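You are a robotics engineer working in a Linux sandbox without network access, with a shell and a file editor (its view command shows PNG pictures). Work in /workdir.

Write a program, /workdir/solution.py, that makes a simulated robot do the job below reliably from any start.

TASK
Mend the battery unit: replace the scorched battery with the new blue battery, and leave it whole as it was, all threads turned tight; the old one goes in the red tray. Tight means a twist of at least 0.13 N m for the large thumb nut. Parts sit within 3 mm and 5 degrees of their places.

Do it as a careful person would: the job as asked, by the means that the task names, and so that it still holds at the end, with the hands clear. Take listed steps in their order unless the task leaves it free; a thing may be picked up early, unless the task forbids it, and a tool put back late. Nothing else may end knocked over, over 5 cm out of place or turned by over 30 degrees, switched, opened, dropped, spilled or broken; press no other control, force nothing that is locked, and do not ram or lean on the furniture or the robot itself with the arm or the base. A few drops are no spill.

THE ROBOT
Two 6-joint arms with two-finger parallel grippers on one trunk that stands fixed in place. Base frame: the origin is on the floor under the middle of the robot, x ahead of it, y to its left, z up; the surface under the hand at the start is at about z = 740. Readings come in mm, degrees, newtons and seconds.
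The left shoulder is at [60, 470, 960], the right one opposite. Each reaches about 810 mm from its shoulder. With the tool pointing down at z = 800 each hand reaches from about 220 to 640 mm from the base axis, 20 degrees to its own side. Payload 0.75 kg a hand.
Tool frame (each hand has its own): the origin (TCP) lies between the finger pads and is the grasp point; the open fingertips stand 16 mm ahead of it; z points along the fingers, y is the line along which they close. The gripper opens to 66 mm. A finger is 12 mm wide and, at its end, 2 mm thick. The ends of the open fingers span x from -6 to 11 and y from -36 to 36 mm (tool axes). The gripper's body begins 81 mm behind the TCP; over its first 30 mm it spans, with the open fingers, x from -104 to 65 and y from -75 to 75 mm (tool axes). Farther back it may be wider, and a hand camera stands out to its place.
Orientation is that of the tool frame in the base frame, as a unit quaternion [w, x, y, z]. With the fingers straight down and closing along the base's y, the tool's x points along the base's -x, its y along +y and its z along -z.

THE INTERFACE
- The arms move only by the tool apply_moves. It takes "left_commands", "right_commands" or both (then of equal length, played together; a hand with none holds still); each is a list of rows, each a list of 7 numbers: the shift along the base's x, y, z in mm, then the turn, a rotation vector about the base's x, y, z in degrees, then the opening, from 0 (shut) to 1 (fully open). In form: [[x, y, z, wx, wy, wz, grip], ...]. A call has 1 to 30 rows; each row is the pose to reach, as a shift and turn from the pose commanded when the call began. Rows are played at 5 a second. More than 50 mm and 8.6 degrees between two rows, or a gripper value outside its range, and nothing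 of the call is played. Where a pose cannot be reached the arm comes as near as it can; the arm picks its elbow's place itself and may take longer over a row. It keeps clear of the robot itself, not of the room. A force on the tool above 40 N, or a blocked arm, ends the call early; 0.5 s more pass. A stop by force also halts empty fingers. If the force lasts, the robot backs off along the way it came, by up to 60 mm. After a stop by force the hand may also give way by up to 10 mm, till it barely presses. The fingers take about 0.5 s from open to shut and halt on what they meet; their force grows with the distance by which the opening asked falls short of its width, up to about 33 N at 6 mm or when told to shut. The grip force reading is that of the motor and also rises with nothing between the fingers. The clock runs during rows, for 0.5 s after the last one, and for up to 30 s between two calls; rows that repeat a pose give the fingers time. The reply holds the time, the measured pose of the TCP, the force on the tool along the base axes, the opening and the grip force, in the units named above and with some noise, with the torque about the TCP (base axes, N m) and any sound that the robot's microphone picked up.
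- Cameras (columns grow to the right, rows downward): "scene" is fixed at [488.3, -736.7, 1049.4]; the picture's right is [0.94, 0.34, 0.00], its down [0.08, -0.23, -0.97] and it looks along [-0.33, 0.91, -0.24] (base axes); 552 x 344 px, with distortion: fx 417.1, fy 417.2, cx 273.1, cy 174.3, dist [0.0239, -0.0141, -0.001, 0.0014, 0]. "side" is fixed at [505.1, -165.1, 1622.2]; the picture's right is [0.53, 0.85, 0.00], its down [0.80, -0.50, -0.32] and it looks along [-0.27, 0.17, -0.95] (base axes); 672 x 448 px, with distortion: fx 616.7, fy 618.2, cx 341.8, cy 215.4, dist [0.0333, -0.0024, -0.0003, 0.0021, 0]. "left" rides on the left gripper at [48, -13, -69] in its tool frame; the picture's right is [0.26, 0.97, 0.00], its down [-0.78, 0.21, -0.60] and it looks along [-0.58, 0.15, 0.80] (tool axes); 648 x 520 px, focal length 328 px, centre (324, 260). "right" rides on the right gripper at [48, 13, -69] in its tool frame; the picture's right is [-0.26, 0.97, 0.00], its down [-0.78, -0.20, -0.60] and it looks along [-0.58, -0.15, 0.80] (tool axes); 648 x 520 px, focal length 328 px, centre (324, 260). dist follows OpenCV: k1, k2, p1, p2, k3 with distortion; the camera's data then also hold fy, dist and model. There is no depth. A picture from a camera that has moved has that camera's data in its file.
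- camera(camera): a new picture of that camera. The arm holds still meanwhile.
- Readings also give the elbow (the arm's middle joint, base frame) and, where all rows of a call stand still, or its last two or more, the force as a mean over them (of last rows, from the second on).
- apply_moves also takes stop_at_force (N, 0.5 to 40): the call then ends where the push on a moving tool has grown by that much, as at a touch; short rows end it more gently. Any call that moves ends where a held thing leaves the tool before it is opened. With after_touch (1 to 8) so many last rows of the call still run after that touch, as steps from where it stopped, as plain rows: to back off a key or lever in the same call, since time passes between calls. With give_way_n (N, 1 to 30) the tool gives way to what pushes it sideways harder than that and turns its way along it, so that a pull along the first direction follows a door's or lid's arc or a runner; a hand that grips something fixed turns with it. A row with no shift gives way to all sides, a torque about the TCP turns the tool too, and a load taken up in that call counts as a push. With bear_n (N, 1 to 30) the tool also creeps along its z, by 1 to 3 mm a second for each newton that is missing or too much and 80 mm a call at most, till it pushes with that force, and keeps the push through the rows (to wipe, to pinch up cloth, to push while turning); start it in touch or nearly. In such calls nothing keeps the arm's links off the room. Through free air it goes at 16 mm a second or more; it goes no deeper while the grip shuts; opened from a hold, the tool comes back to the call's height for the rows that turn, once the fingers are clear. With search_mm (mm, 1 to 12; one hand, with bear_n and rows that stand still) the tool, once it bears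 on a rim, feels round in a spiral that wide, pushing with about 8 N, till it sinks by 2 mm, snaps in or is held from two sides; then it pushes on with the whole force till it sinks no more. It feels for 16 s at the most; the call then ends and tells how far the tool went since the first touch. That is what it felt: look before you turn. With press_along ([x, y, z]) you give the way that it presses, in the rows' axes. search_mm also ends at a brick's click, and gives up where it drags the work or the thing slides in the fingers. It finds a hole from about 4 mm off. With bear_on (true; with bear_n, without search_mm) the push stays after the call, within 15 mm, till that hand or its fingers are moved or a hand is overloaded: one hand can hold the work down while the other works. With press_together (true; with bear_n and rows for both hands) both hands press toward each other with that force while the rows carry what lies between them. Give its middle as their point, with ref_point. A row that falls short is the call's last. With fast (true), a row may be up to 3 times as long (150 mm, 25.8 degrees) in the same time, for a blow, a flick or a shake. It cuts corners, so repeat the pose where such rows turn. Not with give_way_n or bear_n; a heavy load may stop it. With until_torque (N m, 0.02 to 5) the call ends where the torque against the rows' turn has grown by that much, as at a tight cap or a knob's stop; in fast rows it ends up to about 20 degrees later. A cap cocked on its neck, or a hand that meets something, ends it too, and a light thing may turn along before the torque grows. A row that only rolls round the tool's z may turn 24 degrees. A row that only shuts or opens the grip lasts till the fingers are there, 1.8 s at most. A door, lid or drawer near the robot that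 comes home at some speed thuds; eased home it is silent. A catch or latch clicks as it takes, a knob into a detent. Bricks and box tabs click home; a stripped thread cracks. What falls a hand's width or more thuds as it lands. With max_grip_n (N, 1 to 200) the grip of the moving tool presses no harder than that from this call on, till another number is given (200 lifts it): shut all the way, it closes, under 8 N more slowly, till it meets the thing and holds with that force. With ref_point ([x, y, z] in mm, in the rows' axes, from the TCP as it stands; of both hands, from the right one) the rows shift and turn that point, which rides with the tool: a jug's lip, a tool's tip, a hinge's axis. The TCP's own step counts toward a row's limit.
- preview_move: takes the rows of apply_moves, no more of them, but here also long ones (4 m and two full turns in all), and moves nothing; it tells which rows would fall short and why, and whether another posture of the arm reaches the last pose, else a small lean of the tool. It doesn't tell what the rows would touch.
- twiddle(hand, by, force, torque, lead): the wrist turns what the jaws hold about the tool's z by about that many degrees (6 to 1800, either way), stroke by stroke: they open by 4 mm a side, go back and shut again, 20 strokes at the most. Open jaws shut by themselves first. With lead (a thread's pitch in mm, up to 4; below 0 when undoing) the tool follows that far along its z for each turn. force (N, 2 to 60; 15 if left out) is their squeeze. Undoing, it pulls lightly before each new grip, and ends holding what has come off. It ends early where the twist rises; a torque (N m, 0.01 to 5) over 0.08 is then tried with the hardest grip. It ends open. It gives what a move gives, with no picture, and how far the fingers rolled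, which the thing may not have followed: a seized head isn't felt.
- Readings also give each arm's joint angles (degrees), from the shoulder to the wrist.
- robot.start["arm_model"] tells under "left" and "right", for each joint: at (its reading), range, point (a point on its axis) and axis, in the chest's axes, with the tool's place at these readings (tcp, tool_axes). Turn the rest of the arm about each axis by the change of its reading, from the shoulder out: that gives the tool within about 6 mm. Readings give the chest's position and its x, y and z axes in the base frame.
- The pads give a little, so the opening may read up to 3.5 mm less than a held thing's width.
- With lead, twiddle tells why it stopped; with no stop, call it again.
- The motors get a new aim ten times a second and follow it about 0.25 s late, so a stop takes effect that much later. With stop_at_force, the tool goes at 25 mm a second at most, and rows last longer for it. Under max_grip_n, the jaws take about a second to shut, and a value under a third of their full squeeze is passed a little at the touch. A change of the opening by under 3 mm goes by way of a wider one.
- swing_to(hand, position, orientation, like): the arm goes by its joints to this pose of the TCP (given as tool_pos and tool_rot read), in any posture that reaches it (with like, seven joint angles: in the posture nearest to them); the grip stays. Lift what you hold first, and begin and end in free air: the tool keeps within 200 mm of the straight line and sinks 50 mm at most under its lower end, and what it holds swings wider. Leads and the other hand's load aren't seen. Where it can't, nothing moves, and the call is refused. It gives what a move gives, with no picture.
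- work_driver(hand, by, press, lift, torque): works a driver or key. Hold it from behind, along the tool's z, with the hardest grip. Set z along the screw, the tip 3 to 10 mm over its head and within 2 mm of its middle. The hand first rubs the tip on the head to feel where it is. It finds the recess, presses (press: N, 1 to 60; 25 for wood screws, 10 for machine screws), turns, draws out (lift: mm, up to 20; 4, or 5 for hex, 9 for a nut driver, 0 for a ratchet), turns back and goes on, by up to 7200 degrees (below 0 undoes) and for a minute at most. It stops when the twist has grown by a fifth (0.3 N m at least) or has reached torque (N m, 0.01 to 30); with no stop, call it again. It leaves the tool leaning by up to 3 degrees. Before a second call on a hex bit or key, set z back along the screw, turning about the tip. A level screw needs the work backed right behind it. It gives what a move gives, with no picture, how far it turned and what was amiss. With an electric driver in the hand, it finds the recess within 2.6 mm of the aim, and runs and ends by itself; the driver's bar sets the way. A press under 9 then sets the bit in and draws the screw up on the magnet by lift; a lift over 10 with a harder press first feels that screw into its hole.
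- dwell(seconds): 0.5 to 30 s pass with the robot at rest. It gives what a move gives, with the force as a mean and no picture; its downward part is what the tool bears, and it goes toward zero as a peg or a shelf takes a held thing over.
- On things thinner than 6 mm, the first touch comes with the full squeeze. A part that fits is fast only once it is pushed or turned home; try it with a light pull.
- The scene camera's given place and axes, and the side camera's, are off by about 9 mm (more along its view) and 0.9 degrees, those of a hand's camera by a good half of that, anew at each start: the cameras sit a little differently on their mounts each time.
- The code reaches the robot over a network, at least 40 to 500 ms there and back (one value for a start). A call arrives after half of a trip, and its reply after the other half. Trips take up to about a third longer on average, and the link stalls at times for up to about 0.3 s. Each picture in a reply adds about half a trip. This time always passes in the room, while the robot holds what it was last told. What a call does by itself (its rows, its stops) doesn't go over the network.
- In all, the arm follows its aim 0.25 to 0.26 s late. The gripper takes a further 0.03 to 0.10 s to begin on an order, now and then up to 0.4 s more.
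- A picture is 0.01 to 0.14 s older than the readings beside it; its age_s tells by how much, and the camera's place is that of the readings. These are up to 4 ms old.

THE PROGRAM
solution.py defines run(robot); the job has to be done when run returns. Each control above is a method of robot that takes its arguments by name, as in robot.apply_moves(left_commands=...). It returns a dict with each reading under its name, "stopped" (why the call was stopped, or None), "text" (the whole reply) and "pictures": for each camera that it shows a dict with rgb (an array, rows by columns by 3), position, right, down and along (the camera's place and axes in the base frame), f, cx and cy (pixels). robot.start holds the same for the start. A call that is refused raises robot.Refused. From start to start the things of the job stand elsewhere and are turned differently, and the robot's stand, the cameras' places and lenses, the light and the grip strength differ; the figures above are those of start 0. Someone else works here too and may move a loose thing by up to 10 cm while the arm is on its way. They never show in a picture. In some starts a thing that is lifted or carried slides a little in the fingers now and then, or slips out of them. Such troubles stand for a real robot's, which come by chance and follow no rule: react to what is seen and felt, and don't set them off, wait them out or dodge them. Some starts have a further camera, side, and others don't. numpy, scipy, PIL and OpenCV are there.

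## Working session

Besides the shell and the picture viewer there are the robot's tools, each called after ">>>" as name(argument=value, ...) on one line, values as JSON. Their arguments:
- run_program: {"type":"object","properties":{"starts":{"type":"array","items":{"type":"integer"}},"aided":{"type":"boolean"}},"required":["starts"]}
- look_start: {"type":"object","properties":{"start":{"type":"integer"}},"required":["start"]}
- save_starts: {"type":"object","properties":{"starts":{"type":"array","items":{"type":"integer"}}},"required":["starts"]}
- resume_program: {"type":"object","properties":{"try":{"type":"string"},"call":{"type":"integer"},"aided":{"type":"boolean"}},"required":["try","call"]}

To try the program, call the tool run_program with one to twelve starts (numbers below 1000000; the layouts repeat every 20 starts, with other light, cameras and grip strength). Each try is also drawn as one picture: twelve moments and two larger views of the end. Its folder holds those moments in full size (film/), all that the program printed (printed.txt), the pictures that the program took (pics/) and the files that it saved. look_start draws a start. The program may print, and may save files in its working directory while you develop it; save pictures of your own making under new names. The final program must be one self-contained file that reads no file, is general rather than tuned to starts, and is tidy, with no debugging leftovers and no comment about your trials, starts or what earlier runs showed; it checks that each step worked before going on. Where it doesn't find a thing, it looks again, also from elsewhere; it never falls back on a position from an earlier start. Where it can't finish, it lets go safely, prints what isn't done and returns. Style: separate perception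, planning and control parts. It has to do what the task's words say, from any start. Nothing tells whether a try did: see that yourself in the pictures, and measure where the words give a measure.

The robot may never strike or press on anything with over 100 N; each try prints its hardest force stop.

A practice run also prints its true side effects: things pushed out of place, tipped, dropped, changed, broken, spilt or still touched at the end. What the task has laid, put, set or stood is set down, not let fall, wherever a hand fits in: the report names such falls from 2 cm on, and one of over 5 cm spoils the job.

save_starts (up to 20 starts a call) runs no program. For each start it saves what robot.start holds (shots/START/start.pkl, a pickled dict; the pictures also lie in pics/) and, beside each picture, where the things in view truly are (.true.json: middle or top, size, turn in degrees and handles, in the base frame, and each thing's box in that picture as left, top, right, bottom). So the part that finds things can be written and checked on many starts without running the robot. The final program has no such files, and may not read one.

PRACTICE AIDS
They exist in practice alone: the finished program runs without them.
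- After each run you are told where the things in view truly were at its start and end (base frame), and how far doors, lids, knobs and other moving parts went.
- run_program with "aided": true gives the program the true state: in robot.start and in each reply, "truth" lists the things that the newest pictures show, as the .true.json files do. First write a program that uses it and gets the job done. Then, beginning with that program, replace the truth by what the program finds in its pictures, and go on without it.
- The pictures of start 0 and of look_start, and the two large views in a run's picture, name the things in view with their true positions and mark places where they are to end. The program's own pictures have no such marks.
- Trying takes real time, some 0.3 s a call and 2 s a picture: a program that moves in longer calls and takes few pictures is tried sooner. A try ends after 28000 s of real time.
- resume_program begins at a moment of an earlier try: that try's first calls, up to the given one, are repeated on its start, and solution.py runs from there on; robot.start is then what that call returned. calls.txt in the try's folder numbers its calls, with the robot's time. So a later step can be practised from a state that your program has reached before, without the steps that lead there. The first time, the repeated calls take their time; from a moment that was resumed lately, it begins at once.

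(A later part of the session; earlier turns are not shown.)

```bash
cd /workdir; cat src/c_view.py src/d_fit.py src/e_models.py
```

```text
# ======================================================================================
# Perception: pictures and outlines
# ======================================================================================

# Colour mixes in which a surface stands out from what lies around it.
TONES = {
    "yellow": (0.5, 0.5, -1.0),
    "blue": (-0.7, -0.3, 1.0),
    "brown": (0.1, 1.9, -2.0),
    "red": (1.0, -0.5, -0.5),
    "dark": (-0.33, -0.34, -0.33),
    "light": (0.5, 0.5, 0.0),
    "metal": (0.0, 0.0, 0.0),    # mirrors what is around it: any step in colour counts
}
HUES = {"yellow": (49, 9), "blue": (215, 20), "brown": (29, 12), "red": (0, 11)}    # middle, half width


class View:
    """One picture, white-balanced on the bench, with its lens."""

    def __init__(self, picture):
        rgb = np.ascontiguousarray(picture["rgb"], dtype=np.float32)
        self.rgb = rgb / self._white(rgb)
        self.height, self.width = rgb.shape[:2]
        self.focal = np.array([picture["f"], picture.get("fy", picture["f"])], float)
        self.centre = np.array([picture["cx"], picture["cy"]], float) - 0.5
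        self.distortion = np.array(picture.get("dist", np.zeros(5)), float)
        axes = np.array([picture["right"], picture["down"], picture["along"]], float).T
        self.stated_pose = pose(picture["position"], Rotation.from_matrix(axes).as_matrix())

    @staticmethod
    def _white(rgb):
        pixels = rgb[::4, ::4].reshape(-1, 3)
        top, low = pixels.max(1), pixels.min(1)
        pale = pixels[(low > 0.6 * top) & (top > 50)]
        if len(pale) < 200:
            return np.full(3, 200.0, np.float32)
        brightness = pale.sum(1)
        return pale[brightness >= np.percentile(brightness, 50)].mean(0)

    @cached_property
    def smooth(self):
        return cv2.GaussianBlur(self.rgb, (0, 0), 1.5)

    @cached_property
    def colours(self):
        """For each name, how far each pixel is of that kind (0 to 1)."""
        hue, saturation, value = cv2.split(cv2.cvtColor(cv2.GaussianBlur(self.rgb, (0, 0), 0.8), cv2.COLOR_RGB2HSV))
        vivid = ramp(saturation, 0.22, 0.38) * ramp(value, 0.14, 0.24)
        maps = {name: vivid * ramp(np.abs(wrap(hue - middle)), half + 5, half) for name, (middle, half) in HUES.items()}
        level = cv2.GaussianBlur(np.log(value + 0.15), (0, 0), 0.8)
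        edge = ramp(np.hypot(*np.gradient(level)), 0.015, 0.04)
        pale = ramp(value, 0.25, 0.4) * ramp(saturation, 0.32, 0.2)
        return dict(maps, vivid=vivid, dark=ramp(value, 0.8, 0.6) * (1 - vivid), pale=pale, edge=edge,
                    bare=pale * (1 - edge))

    def project(self, points):
        """Pixels of points given in the camera's frame."""
        flat = points[..., :2] / np.maximum(points[..., 2:], 1.0)
        if self.distortion.any():
            k1, k2, p1, p2, k3 = self.distortion
            x, y = np.clip(flat[..., 0], -2, 2), np.clip(flat[..., 1], -2, 2)
            r2 = x * x + y * y
            radial = 1 + r2 * (k1 + r2 * (k2 + r2 * k3))
            flat = np.stack([x * radial + 2 * p1 * x * y + p2 * (r2 + 2 * x * x),
                             y * radial + 2 * p2 * x * y + p1 * (r2 + 2 * y * y)], -1)
        return flat * self.focal + self.centre

    def rays(self, pixels):
        """Directions in the camera's frame of the given pixels."""
        flat = (np.asarray(pixels, float).reshape(-1, 2) - self.centre) / self.focal
        if self.distortion.any():
            flat = cv2.undistortPoints(flat[:, None], np.eye(3), self.distortion)[:, 0]
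        return np.c_[flat, np.ones(len(flat))]

    def contains(self, pixels, margin=0.0):
        return ((pixels[..., 0] >= margin) & (pixels[..., 0] <= self.width - 1 - margin)
                & (pixels[..., 1] >= margin) & (pixels[..., 1] <= self.height - 1 - margin))

    def sample(self, pixels, image=None):
        """Colours at a rows x columns x 2 array of pixels."""
        return cv2.remap(self.rgb if image is None else image, pixels.astype(np.float32), None,
                         cv2.INTER_LINEAR, borderMode=cv2.BORDER_REPLICATE)


class Outline:
    """Points on the edges of a body: each with the edge's direction, the way out of the
    surface, the tone of that surface and how far the edge is trusted."""

    def __init__(self, points=(), along=(), out=(), tone=(0, 0, 0), trust=1.0):
        self.points = np.array(points, float).reshape(-1, 3)
        shape = self.points.shape
        self.along = np.broadcast_to(np.reshape(along, (-1, 3)), shape)
        self.out = np.broadcast_to(np.reshape(out, (-1, 3)), shape)
        self.tone = np.broadcast_to(TONES[tone] if isinstance(tone, str) else tone, shape)
        self.trust = np.broadcast_to(trust, shape[:1])

    def __len__(self):
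        return len(self.points)

    def __getitem__(self, chosen):
        return Outline(self.points[chosen], self.along[chosen], self.out[chosen],
                       self.tone[chosen], self.trust[chosen])

    def placed(self, p, trust=1.0):
        return Outline(carry(p, self.points), self.along @ p[:3, :3].T, self.out @ p[:3, :3].T,
                       self.tone, self.trust * trust)

    @staticmethod
    def joined(parts):
        parts = list(parts) + [Outline()]
        return Outline(*(np.concatenate([getattr(part, name) for part in parts])
                         for name in ("points", "along", "out", "tone", "trust")))


def line_outline(start, end, out, tone, trust=1.0, spacing=2.0):
    start, end = np.array(start, float), np.array(end, float)
    count = max(2, int(length(end - start) / spacing))
    share = (np.arange(count) + 0.5) / count
    return Outline(start + share[:, None] * (end - start), unit(end - start), out, tone, trust)


def ring_outline(centre, radius, tone, trust=1.0, count=16):
    """A level circle whose inside has the tone."""
    angles = np.arange(count) * 2 * np.pi / count
    out = np.c_[np.cos(angles), np.sin(angles), np.zeros(count)]
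    return Outline(centre + radius * out, np.cross((0, 0, 1), out), out, tone, trust)


def rectangle_outline(centre, half, tone, trust=1.0, corner=1.0):
    """A level rectangle whose inside has the tone."""
    parts = []
    for axis in (0, 1):
        run = np.eye(3)[1 - axis] * (half[1 - axis] - corner)
        for sign in (-1, 1):
            out = np.eye(3)[axis] * sign
            middle = centre + out * half[axis]
            parts.append(line_outline(middle - run, middle + run, out, tone, trust))
    return Outline.joined(parts)


def box_outline(eye, half, rounding, tone, trust=1.0, foot_trust=1.0):
    """The contour of a box with rounded edges around the origin, as seen from the eye."""
    core = np.array(half, float) - rounding
    parts = []
    for axis in range(3):
        a, b = (axis + 1) % 3, (axis + 2) % 3
        run = np.eye(3)[axis] * max(core[axis] - 0.7, 0.5)
        for sign_a, sign_b in ((-1, -1), (-1, 1), (1, -1), (1, 1)):
            if (eye[a] * sign_a > half[a]) == (eye[b] * sign_b > half[b]):
                continue
            middle = np.zeros(3)
            middle[a], middle[b] = sign_a * core[a], sign_b * core[b]
            out = unit(np.cross(run, eye - middle))
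            out *= np.sign(out @ middle)
            weight = trust * (foot_trust if middle[2] < 0 else 1.0)
            if weight > 0:
                edge = middle + rounding * out
                parts.append(line_outline(edge - run, edge + run, out, tone, weight))
    return Outline.joined(parts)


def image_normals(view, outline):
    """Pixels of an outline given in the camera's frame, and its outward normals there."""
    pixels = view.project(outline.points)
    run = unit(view.project(outline.points + 0.2 * outline.along) - pixels)
    normals = np.c_[run[:, 1], -run[:, 0]]
    outward = view.project(outline.points + 0.2 * outline.out) - pixels
    return pixels, normals * np.sign((normals * outward).sum(1))[:, None]


def fall_in_tone(change, tones):
    """How much of each tone there is in a change of colour."""
    return np.where(tones.any(-1), (change * tones).sum(-1), 0.7 * np.linalg.norm(change, axis=-1))


def find_edges(view, pixels, normals, tones, reach):
    """Search across each edge for the step in tone.  Returns how many pixels farther out it
    lies and how clear it is (0 to 1)."""
    steps = np.arange(-reach - 2, reach + 2.01, 0.5)
    across = pixels[:, None] + normals[:, None] * steps[:, None]
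    sideways = np.c_[-normals[:, 1], normals[:, 0]][:, None]
    colours = sum(view.sample(across + shift * sideways) for shift in (-1.0, 0.0, 1.0)) / 3
    smooth = cv2.GaussianBlur(colours, (7, 1), 1.2)
    fall = fall_in_tone(smooth[:, :-6] - smooth[:, 6:], tones[:, None])
    brightness = np.maximum(colours[:, :-6].max(2), colours[:, 6:].max(2))
    steps = steps[3:-3]
    contrast = fall / (brightness + 0.3)
    best = np.argmax(contrast * np.exp(-0.5 * (steps / (0.9 * reach + 0.5)) ** 2), 1)
    rows = np.arange(len(best))
    for _ in range(3):
        best = np.clip(best, 1, len(steps) - 2)
        best += np.argmax(fall[rows[:, None], best[:, None] + (-1, 0, 1)], 1) - 1
    inside = (best > 0) & (best < len(steps) - 1)
    best = np.clip(best, 1, len(steps) - 2)
    before, peak, after = (fall[rows, best + k] for k in (-1, 0, 1))
    fine = np.clip(0.5 * (after - before) / np.maximum(2 * peak - before - after, 1e-6), -1, 1)
    clarity = np.clip((contrast[rows, best] - 0.035) / 0.12, 0, 1) * inside
    return steps[best] + 0.5 * fine, clarity


class Solid:
    """A convex body, given by its faces; it hides what lies behind it."""

    def __init__(self, normals, distances):
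        self.normals, self.distances = unit(normals), np.array(distances, float)

    @staticmethod
    def box(half):
        return Solid(np.r_[np.eye(3), -np.eye(3)], np.r_[half, half])

    @staticmethod
    def disc(radius, half_height):
        rim = ring_outline(np.zeros(3), 1.0, "dark", count=12).out
        return Solid(np.r_[rim, [(0, 0, 1), (0, 0, -1)]], [radius] * 12 + [half_height] * 2)

    @staticmethod
    def hull(points):
        faces = ConvexHull(points).equations
        return Solid(faces[:, :3], -faces[:, 3])

    def placed(self, p):
        normals = self.normals @ p[:3, :3].T
        return Solid(normals, self.distances + normals @ p[:3, 3])

    def hides(self, eye, points, margin=0.8):
        room = self.distances + margin - self.normals @ eye
        rate = (points - eye) @ self.normals.T
        crossing = room / np.where(np.abs(rate) < 1e-9, 1e-9, rate)
        enters = np.where(rate < 0, crossing, 0.0).max(1)
        leaves = np.where(rate >= 0, crossing, 1.0).min(1)
        return np.maximum(enters, 0.0) < np.minimum(leaves, 1.0)


def in_sight(outline, eye, solids):
    seen = np.ones(len(outline), bool)
    for solid in solids:
        seen &= ~solid.hides(eye, outline.points)
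    return outline[seen]


# What align() finds.  step: how the pivot has to be nudged; spread: the covariance of that step;
# support: the share of the visible outline that lies on edges; points: how many of its points do;
# surprise: by how many standard deviations the step exceeds what was expected.
Fit = namedtuple("Fit", "step spread support points surprise")


def align(view, camera, outline_from, pivot, doubt, reaches, start=np.zeros(6)):
    """Move a model until its outline lies on the picture's edges.

    outline_from(shift) gives the visible outline of the model when moved by shift.  The model moves
    and turns about the pivot; doubt is the covariance of that step.  Edges are sought ever more
    closely, by the reaches in pixels."""
    prior = np.linalg.inv(doubt)
    step, to_camera = start, inverse(camera)
    for reach in reaches:
        frame = nudged(pivot, step)
        outline = outline_from(frame @ inverse(pivot)).placed(to_camera)
        outline = outline[(outline.points[:, 2] > 20) & view.contains(view.project(outline.points), 4)]
        if len(outline) < 5:
            return Fit(np.zeros(6), doubt, 0.0, 0, 0.0)
        pixels, normals = image_normals(view, outline)
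        distance, clarity = find_edges(view, pixels, normals, outline.tone, reach)
        targets = pixels + distance[:, None] * normals
        local = carry(inverse(to_camera @ frame), outline.points)

        def misses(trial):
            seen = view.project(carry(to_camera @ nudged(pivot, trial), local))
            return ((seen - targets) * normals).sum(1)

        miss = misses(step)
        slope = np.stack([(misses(step + 0.01 * e) - miss) / 0.01 for e in np.eye(6)], 1)
        for scale in np.geomspace(reach, max(0.6, reach / 4), 5):
            weight = 0.5 * clarity * outline.trust / (1 + (miss / scale) ** 2) ** 2
            information = slope.T @ (slope * weight[:, None]) + prior
            step = step - np.linalg.solve(information, slope.T @ (weight * miss) + prior @ step)
            miss = misses(step)
    on_edge = (np.abs(miss) < 1.2) & (clarity > 0.3)
    return Fit(step, np.linalg.inv(information), float(outline.trust @ on_edge / outline.trust.sum()),
               int(on_edge.sum()), float(np.sqrt(step @ prior @ step)))


def likely_steps(view, camera, outline, pivot, span, count=3):
    """Try an outline all over a span (across, up and round) of the pivot; returns the steps that
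    lay it best on the picture's edges."""
    to_camera = inverse(camera)
    seen = outline.placed(to_camera)
    outline = outline[(seen.points[:, 2] > 20) & view.contains(view.project(seen.points), -30)]
    outline = outline[::len(outline) // 150 + 1]
    if len(outline) < 10:
        return []
    seen, local = outline.placed(to_camera), carry(inverse(pivot), outline.points)
    normals = image_normals(view, seen)[1]
    size = 4.5 * np.median(seen.points[:, 2]) / view.focal[0]
    across, up, round_ = (np.arange(-count, count + 1) * size * stride for count, stride
                          in zip(np.minimum(span // (size * np.array([1, 2.5, 1.4])), (15, 2, 5)), (1, 2.5, 1.4)))
    slides = np.stack(np.meshgrid(across, across, [0.0]), -1).reshape(-1, 3)
    trials = np.array([(0, 0, z, 0, 0, yaw) for z in up for yaw in round_])
    scores = np.zeros((len(trials), len(slides)))
    for k, trial in enumerate(trials):
        pixels = view.project(carry(to_camera @ pivot, carry(nudged(np.eye(4), trial), local) + slides[:, None]))
        inner, outer = (view.sample(pixels + side * normals, view.smooth) for side in (-3.5, 3.5))
        contrast = fall_in_tone(inner - outer, outline.tone) / (np.maximum(inner, outer).max(2) + 0.3)
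        scores[k] = (np.clip(contrast / 0.2, -0.5, 1) * view.contains(pixels)) @ outline.trust
    steps = []
    for _ in range(count):
        k, s = np.unravel_index(scores.argmax(), scores.shape)
        steps.append(trials[k] + np.r_[slides[s], 0, 0, 0])
        scores[:, np.linalg.norm(slides - slides[s], axis=1) < 3 * size] = -np.inf
    return steps


def best_fit(view, camera, outline_from, pivot, doubt):
    """align() from where the model is expected and, unless that fits well, from other likely starts."""
    fits = [align(view, camera, outline_from, pivot, doubt, (10, 6, 4, 3, 2))]
    if fits[0].support < 0.85:
        deviation = np.sqrt(np.diag(doubt))
        span = 3 * np.array([deviation[:2].max() + 1, deviation[2], deviation[5]])
        fits += [align(view, camera, outline_from, pivot, doubt, (6, 4, 3, 2), step)
                 for step in likely_steps(view, camera, outline_from(np.eye(4)), pivot, span)]
    return max(fits, key=lambda fit: fit.points * fit.support - fit.surprise ** 2)


# ======================================================================================
# Perception: models of the parts and of the fingers
# ======================================================================================

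def finger_corner(side, gap, back, near, outer):
    """A corner of a finger's cross-section, so far back from its tip."""
    y = gap / 2 + (TIP_THICKNESS + FLARE_OUTER * back if outer else FLARE_INNER * back)
    return np.array([TIP_X[near] + FLARE_X[near] * back, side * y, TIP_Z - back])


def finger_outline(gap):
    parts = []
    for side in (-1, 1):
        corner = lambda back, near, outer: finger_corner(side, gap, back, near, outer)
        parts += [line_outline(corner(2, 1, 1), corner(32, 1, 1), (1, 0.2 * side, 0), "dark"),
                  line_outline(corner(2, 0, 0), corner(50, 0, 0), (-1, -side, 0), "dark"),
                  line_outline(corner(0, 0, 0) + (1, 0, 0), corner(0, 1, 0) - (1, 0, 0),
                               (0, -side, 0.3), "dark", spacing=1.0)]
    return Outline.joined(parts)


def finger_solids(gap):
    solids = []
    for side in (-1, 1):
        blade = [finger_corner(side, gap, back, near, outer)
                 for back in (0, 60) for near in (0, 1) for outer in (0, 1)]
        knuckle = [(x, side * (gap / 2 + y), z) for y in (3, 24)
                   for x, z in ((15, -22), (28, -42), (33, -62), (-20, -22), (-25, -62))]
        solids += [Solid.hull(blade), Solid.hull(knuckle)]
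    return solids


def case_outline(eye):
    middle = np.array([0, 0, DECK - CASE_HALF[2]])
    parts = [box_outline(eye - middle, CASE_HALF, CASE_ROUNDING, "dark", foot_trust=0.0).placed(pose(middle))]
    for side in (-1, 1):
        parts.append(rectangle_outline(np.array([0, side * POCKET_Y, DECK]), POCKET_HALF, "dark", 0.3))
    return Outline.joined(parts)


def battery_outline(eye, tone):
    parts = [box_outline(eye, BATTERY_HALF, BATTERY_ROUNDING, tone, foot_trust=0.3)]
    if eye[2] > BATTERY_HALF[2]:
        parts.append(rectangle_outline(np.array([0, 0, BATTERY_HALF[2]]), LABEL_HALF, "light"))
    return Outline.joined(parts)


def bar_outline(eye):
    parts = [box_outline(eye, BAR_HALF, 0.0, "yellow", foot_trust=0.7)]
    top = BAR_HALF[2] * np.sign(eye[2])
    for y, radius in ((-PIN_Y, BAR_END_HOLE), (0, BAR_HOLE), (PIN_Y, BAR_END_HOLE)):
        parts.append(ring_outline(np.array([0, y, top]), radius, -np.array(TONES["yellow"]), count=10))
    return Outline.joined(parts)


def tray_outline(eye):
    return box_outline(eye, TRAY_HALF, 1.0, "red", foot_trust=0.3)


def nut_outline(eye):
    top = np.array([0, 0, NUT_HALF_HEIGHT * np.sign(eye[2])])
    return Outline.joined([ring_outline(top, NUT_RIM, "metal", count=48),
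                           ring_outline(top, NUT_HOLE, "metal", count=16)])


def shows_nut(view, seen):
    """Whether the picture has the nut's plain, colourless face around a darker hole at this pose
    in the camera's frame."""
    rings = [ring_outline(np.array([0, 0, NUT_HALF_HEIGHT]), radius, "metal", count=24).points
             for radius in (1.2, 5.5, 7.5, 9.5)]
    colours = view.sample(view.project(carry(seen, rings)))
    level = np.log(colours.max(2) + 0.1)
    saturation = 1 - (colours.min(2) + 0.1) / (colours.max(2) + 0.1)
    return (saturation[1:].mean() < 0.2 and np.abs(np.diff(level[1:], axis=0)).mean() < 0.16
            and np.percentile(level[1], 25) - np.median(level[0]) > 0.18)


def calibrate_mount(view, mount, gap):
    """The camera's place on the hand, from the outline of the open fingers."""
    outline = finger_outline(gap)
    seen = outline.placed(inverse(mount))
    normals = image_normals(view, seen)[1]
    across, deep = np.arange(-10, 10.1, 1.0), np.arange(-18, 18.1, 1.5)
    shifts = np.stack(np.meshgrid(across, across, deep), -1).reshape(-1, 3)
    pixels = view.project(seen.points - shifts[:, None])
    image = cv2.GaussianBlur(np.log(view.rgb.max(2) + 0.1), (0, 0), 1.5)
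    contrast = view.sample(pixels + 3 * normals, image) - view.sample(pixels - 3 * normals, image)
    best = shifts[(np.clip(contrast, 0, 0.8) * view.contains(pixels)).mean(1).argmax()]
    mount = mount @ pose(best)
    fit = align(view, mount, outline.placed, mount, np.diag(np.square([4, 4, 6, 0.35, 0.35, 0.35])), (6, 4, 3, 2))
    return mount @ inverse(nudged(np.eye(4), fit.step)), fit


# Seen from above, a part is a set of bands: each has, or lacks, a colour between two distances
# from the part's contour (below 0 is inside).  What it stands in the way with is a set of blocks.
Band = namedtuple("Band", "colour sign inner outer")
Block = namedtuple("Block", "centre half top")


class Part:
    """A thing of the job.  While a hand holds it, its pose follows that hand."""

    def __init__(self, name, half, outline, solid, bands, blocks=None, rounding=0.0):
        self.name, self.half, self.rounding = name, np.array(half, float), rounding
        self.outline, self.solid, self.bands = outline, solid, bands
        self.blocks = blocks or [Block((0, 0), self.half[:2], self.half[2])]
        self.rest = None         # where it was seen last
        self.known = False       # it is believed to be there still
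        self.mounted = False     # it is a part of the unit
        self.perched = False     # it lies on other parts, at a height and slant that must be seen
        self.holder, self.in_hand = None, None
        self.sits_well = False   # it was last seen about square in the fingers

    @property
    def pose(self):
        return self.rest if self.holder is None else self.holder.tool @ self.in_hand

    def put(self, p, mounted=False, perched=False):
        self.rest, self.known, self.mounted, self.perched, self.holder = p, True, mounted, perched, None

    def attach(self, arm):
        self.in_hand = inverse(arm.tool) @ self.pose
        self.in_hand[1, 3] = 0.0
        self.holder, self.mounted, self.perched = arm, False, False

    def lose(self):
        self.rest, self.known, self.mounted, self.holder = self.pose, False, False, None


def case_part():
    body = Solid.box(CASE_HALF).placed(pose((0, 0, DECK - CASE_HALF[2])))
    blocks = [Block((0, 0), CASE_HALF[:2], DECK), Block((0, 0), np.full(2, STUD_RADIUS), STUD_TOP)]
    blocks += [Block((0, y), np.full(2, PIN_RADIUS), PIN_TOP) for y in (-PIN_Y, PIN_Y)]
    return Part("case", CASE_HALF, case_outline, body, [Band("dark", 1, -99, -3), Band("dark", -1, 10, 18)], blocks)


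def battery_part(name, colour):
    ball = unit([(x, y, z) for x in (-1, 0, 1) for y in (-1, 0, 1) for z in (-1, 0, 1) if x or y or z])
    solid = Solid(ball, np.abs(ball) @ (BATTERY_HALF - BATTERY_ROUNDING) + BATTERY_ROUNDING)
    bands = [Band(colour, 1, -7, -1), Band("pale" if colour == "blue" else colour, 1, -99, -9), Band(colour, -1, 7, 14)]
    return Part(name, BATTERY_HALF, lambda eye: battery_outline(eye, colour), solid, bands, rounding=BATTERY_ROUNDING)


def bar_part():
    return Part("clamp bar", BAR_HALF, bar_outline, Solid.box(BAR_HALF),
                [Band("yellow", 1, -99, -1), Band("yellow", -1, 5, 12)])


def nut_part():
    hole = NUT_HOLE - NUT_RADIUS
    bands = [Band("edge", 1, -1.5, 1), Band("edge", 1, hole - 1, hole + 1), Band("edge", -1, 6, 10)]
    return Part("thumb nut", (NUT_RADIUS, NUT_RADIUS, NUT_HALF_HEIGHT), nut_outline,
                Solid.disc(NUT_RADIUS, NUT_HALF_HEIGHT), bands, rounding=NUT_RADIUS)


def tray_part():
    (x, y, z), wall = TRAY_HALF, TRAY_WALL / 2
    floor = Solid.box((x, y, wall)).placed(pose((0, 0, wall - z)))
    blocks = [Block((0, 0), TRAY_HALF[:2], TRAY_WALL - z)]
    for sign in (-1, 1):
        blocks += [Block((sign * (x - wall), 0), np.array([wall, y]), z),
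                   Block((0, sign * (y - wall)), np.array([x, wall]), z)]
    return Part("red tray", TRAY_HALF, tray_outline, floor, [Band("red", 1, -99, -3), Band("red", -1, 10, 20)], blocks)
```

```bash
cd /workdir; cat src/f_scene.py
```

```text
# ======================================================================================
# Perception: where the parts are
# ======================================================================================

class Sight:
    """A picture of a hand's camera, with where the hand was."""

    def __init__(self, view, arm):
        self.view, self.arm = view, arm
        self.joints, self.place, self.finger_solids = arm.joints, arm.place, finger_solids(arm.gap)

    @property
    def tool(self):
        return self.arm.true_pose(self.joints, self.place)

    @property
    def camera(self):
        return self.tool @ self.arm.mount

    @property
    def fingers(self):
        tool = self.tool
        return [solid.placed(tool) for solid in self.finger_solids]

    def level(self, seen, z):
        """The level pose at height z that lies on the same line of sight as the seen one."""
        eye = self.camera[:3, 3]
        return level_pose(*(eye + (seen[:3, 3] - eye) * (z - eye[2]) / (seen[2, 3] - eye[2])), yaw_of(seen))

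    def plan(self, grid, names, solids):
        """The named colours at a grid of points, from -1 (not at all) to 1; 0 where hidden."""
        camera = self.camera
        local = carry(inverse(camera), grid)
        pixels = self.view.project(local)
        seen = self.view.contains(pixels, 1) & (local[..., 2] > 20)
        for solid in self.fingers + solids:
            seen[seen] = ~solid.hides(camera[:3, 3], grid[seen], margin=1.5)
        return {name: (2 * self.view.sample(pixels, self.view.colours[name]) - 1) * seen for name in names}


class Registration:
    """A Kalman filter for how far the arms' readings are off, and for where the case stands.

    An arm's error is an offset of each joint, a shift of its foot, and a passing rest at the tool
    that changes with the posture.  The filter's last three numbers are the case's x, y and yaw."""

    LASTING = (1.5, 0.6, 0.7, 3.5, 2.0, 3.0, 4.0, 3.0, 2.0)
    PASSING = (0.8, 0.8, 0.7, 0.4, 0.5, 0.25)

    def __init__(self, arms):
        self.columns = {arm: np.arange(15 * k, 15 * k + 15) for k, arm in enumerate(arms)}
        self.covariance = np.diag(np.square(np.r_[np.tile(self.LASTING + self.PASSING, len(arms)), 0, 0, 0]))
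        self.looked_from = {arm: arm.tool for arm in arms}
        for arm in arms:    # the joints' offsets largely cancel in the tool's place
            effect = self._tool_effect(arm, arm.joints)[:3]
            gain = self.covariance @ effect.T @ np.linalg.inv(self.doubt(effect) + 5.0 ** 2 * np.eye(3))
            self.covariance -= gain @ effect @ self.covariance

    def _tool_effect(self, arm, joints):
        effect = np.zeros((6, len(self.covariance)))
        effect[:, self.columns[arm]] = np.c_[arm.kinematics.forward(joints)[1], np.eye(6)[:, :3], np.eye(6)]
        return effect

    def effect(self, sight, pivot, case=None):
        """The step that the pivot seems to make for each of the filter's numbers; it may ride on the case."""
        def lever(origin):
            result = np.eye(6)
            result[:3, 3:] = np.radians(np.cross(np.eye(3), pivot[:3, 3] - origin[:3, 3])).T
            return np.kron(np.eye(2), pivot[:3, :3].T) @ result

        effect = -lever(sight.tool) @ self._tool_effect(sight.arm, sight.joints)
        if case is not None:
            effect[:, -3:] = lever(case)[:, (0, 1, 5)]
        return effect

    def doubt(self, effect):
        return effect @ self.covariance @ effect.T

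    def learn(self, effect, doubt, fit):
        """Correct the arms by a fit; returns the correction of the case."""
        gain = self.covariance @ effect.T @ np.linalg.inv(doubt)
        self.covariance = (self.covariance + self.covariance.T) / 2 + gain @ (fit.spread - doubt) @ gain.T
        change = gain @ fit.step
        for arm, columns in self.columns.items():
            arm.error = arm.error + change[columns]
        return np.r_[change[-3:-1], 0, 0, 0, change[-1]]

    def follow(self, arm):
        """Let the passing error fade by the way that the arm has gone since it last looked."""
        way, self.looked_from[arm] = motion(self.looked_from[arm], arm.tool), arm.tool
        keep = np.exp(-0.03 - (length(way[:3]) + length(way[3:])) / 150)
        passing = self.columns[arm][-6:]
        self.covariance[passing] *= keep
        self.covariance[:, passing] *= keep
        self.covariance[passing, passing] += (1 - keep ** 2) * np.square(self.PASSING)
        arm.error = arm.error * np.r_[np.ones(9), np.full(6, keep)]

    def loosen_case(self, shift, yaw):
        self.covariance[-3:, -3:] += np.diag(np.square([shift, shift, yaw]))


class Scene:
    """The parts, and how they are found and followed in pictures."""

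    # How far a part may be from where it is expected: three shifts and three turns.
    FIXED = (0.2, 0.2, 0.2, 0.15, 0.15, 0.1)
    NEAR = (4, 4, 0.4, 0.4, 0.4, 3)
    FOUND = (12, 12, 10, 3, 3, 8)
    LOOSE = (8, 8, 10, 8, 8, 8)
    HELD = (3, 3, 3, 3, 3, 3)

    def __init__(self, arms):
        self.registration = Registration(arms)
        self.case, self.bar, self.nut, self.tray = case_part(), bar_part(), nut_part(), tray_part()
        self.good = battery_part("good battery", "blue")
        self.old = battery_part("scorched battery", "brown")
        self.new = battery_part("new battery", "blue")
        self.parts = [self.case, self.tray, self.good, self.old, self.new, self.bar, self.nut]
        self.case.rest, self.case.mounted = level_pose(0, 0, BENCH), True
        for part in (self.good, self.old, self.bar, self.nut):
            part.rest, part.mounted = self.seat(part), True

    def seat(self, part):
        """Where the part belongs.  The case's y points from the scorched battery to the good one."""
        middle = POCKET_FLOOR + BATTERY_HALF[2]
        bar = middle + BATTERY_HALF[2] + BAR_HALF[2]
        places = {self.good: (0, POCKET_Y, middle), self.old: (0, -POCKET_Y, middle),
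                  self.new: (0, -POCKET_Y, middle), self.bar: (0, 0, bar),
                  self.nut: (0, 0, bar + BAR_HALF[2] + NUT_HALF_HEIGHT)}
        return self.case.pose @ pose(places[part])

    def off_seat(self, part, p):
        """How far the pose p lies from the part's seat; end for end makes no difference."""
        between = inverse(self.seat(part)) @ p
        return between[:3, 3], tilt_of(between), 0.0 if part is self.nut else wrap(yaw_of(between), 180)

    def seated(self, part, p):
        shift, tilt, yaw = self.off_seat(part, p)
        return np.abs(shift).max() < 2.5 and tilt < 3 and abs(yaw) < 3

    def in_tray(self, part):
        return outside(self.tray.pose, part.pose[:3, 3], TRAY_HALF) < -BATTERY_HALF[1] and not part.perched

    def held(self, arm):
        return next((part for part in self.parts if part.holder is arm), None)

    def tops(self, points, margin=0.0, skip=None):
        """How high above the bench the resting parts reach within the margin of each point."""
        tops = np.zeros(points.shape[:-1])
        for part in self.parts:
            if part.known and part.holder is None and part is not skip:
                slant = np.abs(part.rest[2, :2]) @ part.half[:2]
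                for block in part.blocks:
                    near = outside(part.rest @ pose((*block.centre, 0)), points, block.half) < margin
                    tops = np.maximum(tops, near * (part.rest[2, 3] + block.top + slant - BENCH))
        return tops

    def _placed(self, part, p):
        """The poses of the part and of all that is mounted on it, were it at p."""
        if part is not self.case:
            return {part: p}
        shift = p @ inverse(part.pose)
        return {member: shift @ member.pose for member in self.parts if member.mounted}

    def _outline(self, sight, placed):
        """What the camera sees of the placed parts.  The nut rides up and down, so it tells nothing of the case."""
        eye = sight.camera[:3, 3]
        poses = {**{part: part.pose for part in self.parts if part.known}, **placed}
        solids = {part: part.solid.placed(p) for part, p in poses.items()}
        return Outline.joined(
            in_sight(part.outline(carry(inverse(p), eye)).placed(p), eye,
                     sight.fingers + [solid for other, solid in solids.items() if other is not part])
            for part, p in placed.items() if part is not self.nut or self.case not in placed)

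    def fit(self, sight, part, guess, leeway, learn=False):
        """The part's pose by its outline near the guess, or None where it doesn't fit there.
        With learn, what the leeway doesn't account for is put down to the arm and to the case."""
        pivot = guess @ pose((0, 0, DECK)) if part is self.case else guess
        if part is self.nut:    # round, and too small to tell its distance and slant well
            leeway = (*leeway[:2], min(leeway[2], 2.0), 0.3, 0.3, 0.01)
        effect = self.registration.effect(sight, pivot, self.case.pose if part.mounted else None)
        own = np.diag(np.square(leeway))
        doubt = own if part.holder else own + self.registration.doubt(effect)
        fit = best_fit(sight.view, sight.camera, lambda shift: self._outline(sight, self._placed(part, shift @ guess)),
                       pivot, doubt)
        note('    fit', part.name, round(fit.support, 2), fit.points, fit.step, np.sqrt(np.diag(fit.spread))[:3], fit.surprise)  #dbg
        support, points = (0.45, 20) if part is self.nut else (0.65, 80 if part is self.case and not learn else 28)
        vague = max(fit.spread[0, 0], fit.spread[1, 1]) > (5.0 if part in (self.case, self.tray) else 2.5) ** 2
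        if fit.support < support or fit.points < points or fit.surprise > 5.5 or vague:
            return None
        if not learn:
            return nudged(pivot, fit.step) @ inverse(pivot) @ guess
        self._put_case(moved(self.case.pose, self.registration.learn(effect, doubt, fit)))
        return nudged(guess, own @ np.linalg.solve(doubt, fit.step))

    def _pattern(self, part, yaw, step):
        """The part's bands as masks of a plan view; the lower parts of a group show only in part."""
        grid = plan_grid((0, 0), np.full(2, length(part.half[:2]) + 20), step, 0.0)
        covered, masks = np.zeros(grid.shape[:2], bool), []
        for member, p in reversed(self._placed(part, level_pose(0, 0, 0, yaw)).items()):
            distance = outside(p, grid, member.half, member.rounding)
            for band in member.bands:
                mask = (distance > band.inner) & (distance < band.outer) & ~covered
                if member is part or (band.sign > 0 and band.colour in HUES):
                    masks.append((band.colour, (band.sign * mask / max(mask.sum(), 1)).astype(np.float32)))
            covered |= distance < 1
        return masks

    def _search(self, sight, part, ground):
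        """Likely poses of the part, if it lies so high above the bench, the best first."""
        step, half = (1.25, (150, 150)) if part is self.nut else (3.0, (300, 400))
        middle = BENCH + ground + (0 if part is self.case else part.half[2])
        top = BENCH + DECK + BATTERY_HALF[2] if part is self.case else middle + part.half[2]
        grid = plan_grid(part.pose[:2, 3] if part is self.nut else sight.tool[:2, 3], half, step, top)
        yaws = [0] if part is self.nut else range(0, 360 if part is self.case else 180, 10)
        if part is self.case and part.known:
            yaws = yaw_of(part.pose) + np.arange(-60, 61, 10)
        patterns = [self._pattern(part, yaw, step) for yaw in yaws]
        solids = [other.solid.placed(other.pose) for other in self.parts if other.known and other is not part
                  and (other.holder or (other.mounted and part is not self.case))]
        colours = sight.plan(grid, {name for name, _ in patterns[0]}, solids)
        scores = np.array([np.mean([cv2.filter2D(colours[name], -1, mask, borderType=cv2.BORDER_CONSTANT)
                                    for name, mask in pattern], 0) for pattern in patterns])
        if part is self.nut:
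            scores *= np.abs(self.tops(grid, skip=part) - ground) < 5
        found = []
        while scores.max() > 0.3 and len(found) < 3:
            k, row, column = np.unravel_index(scores.argmax(), scores.shape)
            found.append((scores.max(), sight, level_pose(*grid[row, column, :2], middle, yaws[k])))
            scores *= np.linalg.norm(grid - grid[row, column], axis=2) > 25
        return found

    def _put_case(self, p):
        for member, place in self._placed(self.case, p).items():
            member.put(place, member.mounted)

    def track(self, sight, part):
        """Follow a resting part that lies about where it is believed to; tells whether it does."""
        leeway = self.FIXED if part is self.case else self.LOOSE if part.perched else self.NEAR
        seen = self.fit(sight, part, part.pose, leeway, learn=not part.perched) if part.known else None
        if seen is not None and part is not self.case:
            part.rest = seen if part.perched else level_pose(*seen[:2, 3], part.rest[2, 3], yaw_of(seen))
        return seen is not None

    def locate(self, sights, part):
        """Search whole pictures for a part; one that was let fall may lie on the unit."""
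        grounds = [0.0]
        if part.pose is not None and part not in (self.case, self.tray):
            steps = (DECK, DECK + BATTERY_HALF[2], DECK + BATTERY_HALF[2] + 2 * BAR_HALF[2])
            grounds += steps if part is self.nut else steps[:1]
        found = [hit for sight in sights for ground in grounds for hit in self._search(sight, part, ground)]
        guesses = [(sight, guess) for _, sight, guess in sorted(found, key=lambda hit: -hit[0])[:7]]
        if part is self.nut and self.bar.mounted:
            guesses.insert(0, (sights[-1], raised(self.seat(part), THREAD_LENGTH / 2)))
        elif part.known:
            guesses.insert(0, (sights[-1], part.pose))
        for sight, guess in guesses:
            note('   candidate', part.name, guess[:3, 3], yaw_of(guess))  #dbg
            seen = self.fit(sight, part, guess, self.LOOSE if guess[2, 3] > BENCH + DECK else self.FOUND)
            if seen is not None and self._take(sight, part, seen):
                return True
        return False

    def _take(self, sight, part, seen):
        """Accept a pose that a search has found, unless the part cannot lie there."""
        if part is self.case:
            self._put_case(sight.level(seen, BENCH))
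            self.registration.loosen_case(40, 15)
            return self.track(sight, part)
        if part is self.new and length(seen[:3, 3] - self.good.pose[:3, 3]) < 15:
            return False
        if part is self.nut and not shows_nut(sight.view, inverse(sight.camera) @ seen):
            return False
        if part is self.nut and self.bar.mounted and length(self.off_seat(part, seen)[0][:2]) < 2.5:
            part.put(raised(self.seat(part), np.clip(self.off_seat(part, seen)[0][2], 0, THREAD_LENGTH)), mounted=True)
            return True
        footprint = carry(seen, plan_grid((0, 0), 0.9 * part.half, 2.5, 0.0))
        ground = self.tops(footprint, skip=part).max() * (part is not self.tray)
        height = seen[2, 3] - part.half[2] - BENCH
        if not -25 < height < ground + 25:
            return False
        if part is not self.tray and self.seated(part, seen):
            part.put(self.seat(part), mounted=True)
        elif ground > TRAY_WALL + 1 and height > 5:
            part.put(sight.level(seen, BENCH + ground + part.half[2]) if part is self.nut else seen, perched=True)
        else:
            floor = TRAY_WALL if 0 < ground <= TRAY_WALL + 1 else 0.0
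            part.put(sight.level(seen, BENCH + floor + part.half[2]))
        return True

    def find(self, sight, part):
        return self.track(sight, part) or self.locate([sight], part)

    def track_held(self, sight):
        """See how the held part sits in the fingers."""
        part = self.held(sight.arm)
        for leeway in (self.HELD, self.LOOSE):
            seen = self.fit(sight, part, part.pose, leeway)
            if seen is not None:
                if part is self.nut:
                    note('    nut z', (seen - part.pose)[2, 3])  #dbg
                    seen[:3, 3] = sight.level(seen, part.pose[2, 3])[:3, 3]
                part.in_hand = inverse(sight.tool) @ seen
                break
        part.sits_well = seen is not None and tilt_of(part.in_hand) < 12

    def measure_nut(self, sight):
        """How high the nut stands above its seat on the stud, or None if it isn't on the stud."""
        seen = self.fit(sight, self.nut, self.nut.pose, (0.3, 0.3, 1.5))
        if seen is None:
            return None
        rise = self.off_seat(self.nut, seen)[0][2]
        self.nut.rest = raised(self.seat(self.nut), rise)
        return rise


def large_patches(mask, cells):
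    labels, sizes = cv2.connectedComponentsWithStats(mask.astype(np.uint8))[1:3]
    return mask & (sizes[labels, cv2.CC_STAT_AREA] >= cells)


class BenchMap:
    """Which places on the bench have been seen bare."""

    STEP = 4.0

    def __init__(self, scene):
        self.scene = scene
        self.grid = plan_grid((420, 0), (280, 520), self.STEP, BENCH)
        self.bare = np.zeros(self.grid.shape[:2], bool)
        self.clutter = ~self.bare

    def _colours(self, sight, *names):
        return sight.plan(self.grid, names, [part.solid.placed(part.pose) for part in self.scene.parts if part.known])

    def draw(self, sights):
        """Judge each place by the picture that shows it most from above."""
        bare = np.array([self._colours(sight, "bare")["bare"] for sight in sights])
        slant = np.array([np.linalg.norm(self.grid - sight.camera[:3, 3], axis=2) for sight in sights])
        bare = np.take_along_axis(bare, np.where(bare == 0, np.inf, slant).argmin(0)[None], 0)[0] > 0
        self.bare = large_patches(~large_patches(~bare, 4), 1000)

    def mark_clutter(self):
        """Clutter is whatever lies behind the bench's front edge and is no part of the job."""
        front = np.argmax(self.bare.mean(1) > 0.3 * self.bare.mean(1).max())
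        self.clutter = ~self.bare & (self.scene.tops(self.grid, 20) == 0)
        self.clutter[:front + 4] = False

    def recheck(self, sight):
        """Strike out the places near the hand where something coloured lies now."""
        near = np.linalg.norm(self.grid[..., :2] - sight.tool[:2, 3], axis=2) < 130
        coloured = np.maximum(*self._colours(sight, "blue", "red").values()) > 0
        self.bare &= ~(large_patches(coloured, 12) & near)

    def _at(self, field, points):
        cells = np.rint((points[..., :2] - self.grid[0, 0, :2]) / self.STEP).astype(int)
        return field[tuple(np.clip(cells[..., k], 0, field.shape[k] - 1) for k in (0, 1))]

    def room(self, points, skip):
        """The distance from each point to the nearest place that isn't free."""
        free = np.pad((self.bare & (self.scene.tops(self.grid, 2, skip) == 0))[1:-1, 1:-1], 1)
        return self._at(self.STEP * cv2.distanceTransform(free.astype(np.uint8), cv2.DIST_L2, 5), points)

    def cluttered(self, points):
        return self._at(cv2.blur(self.clutter.astype(np.float32), (7, 7)), points)
```

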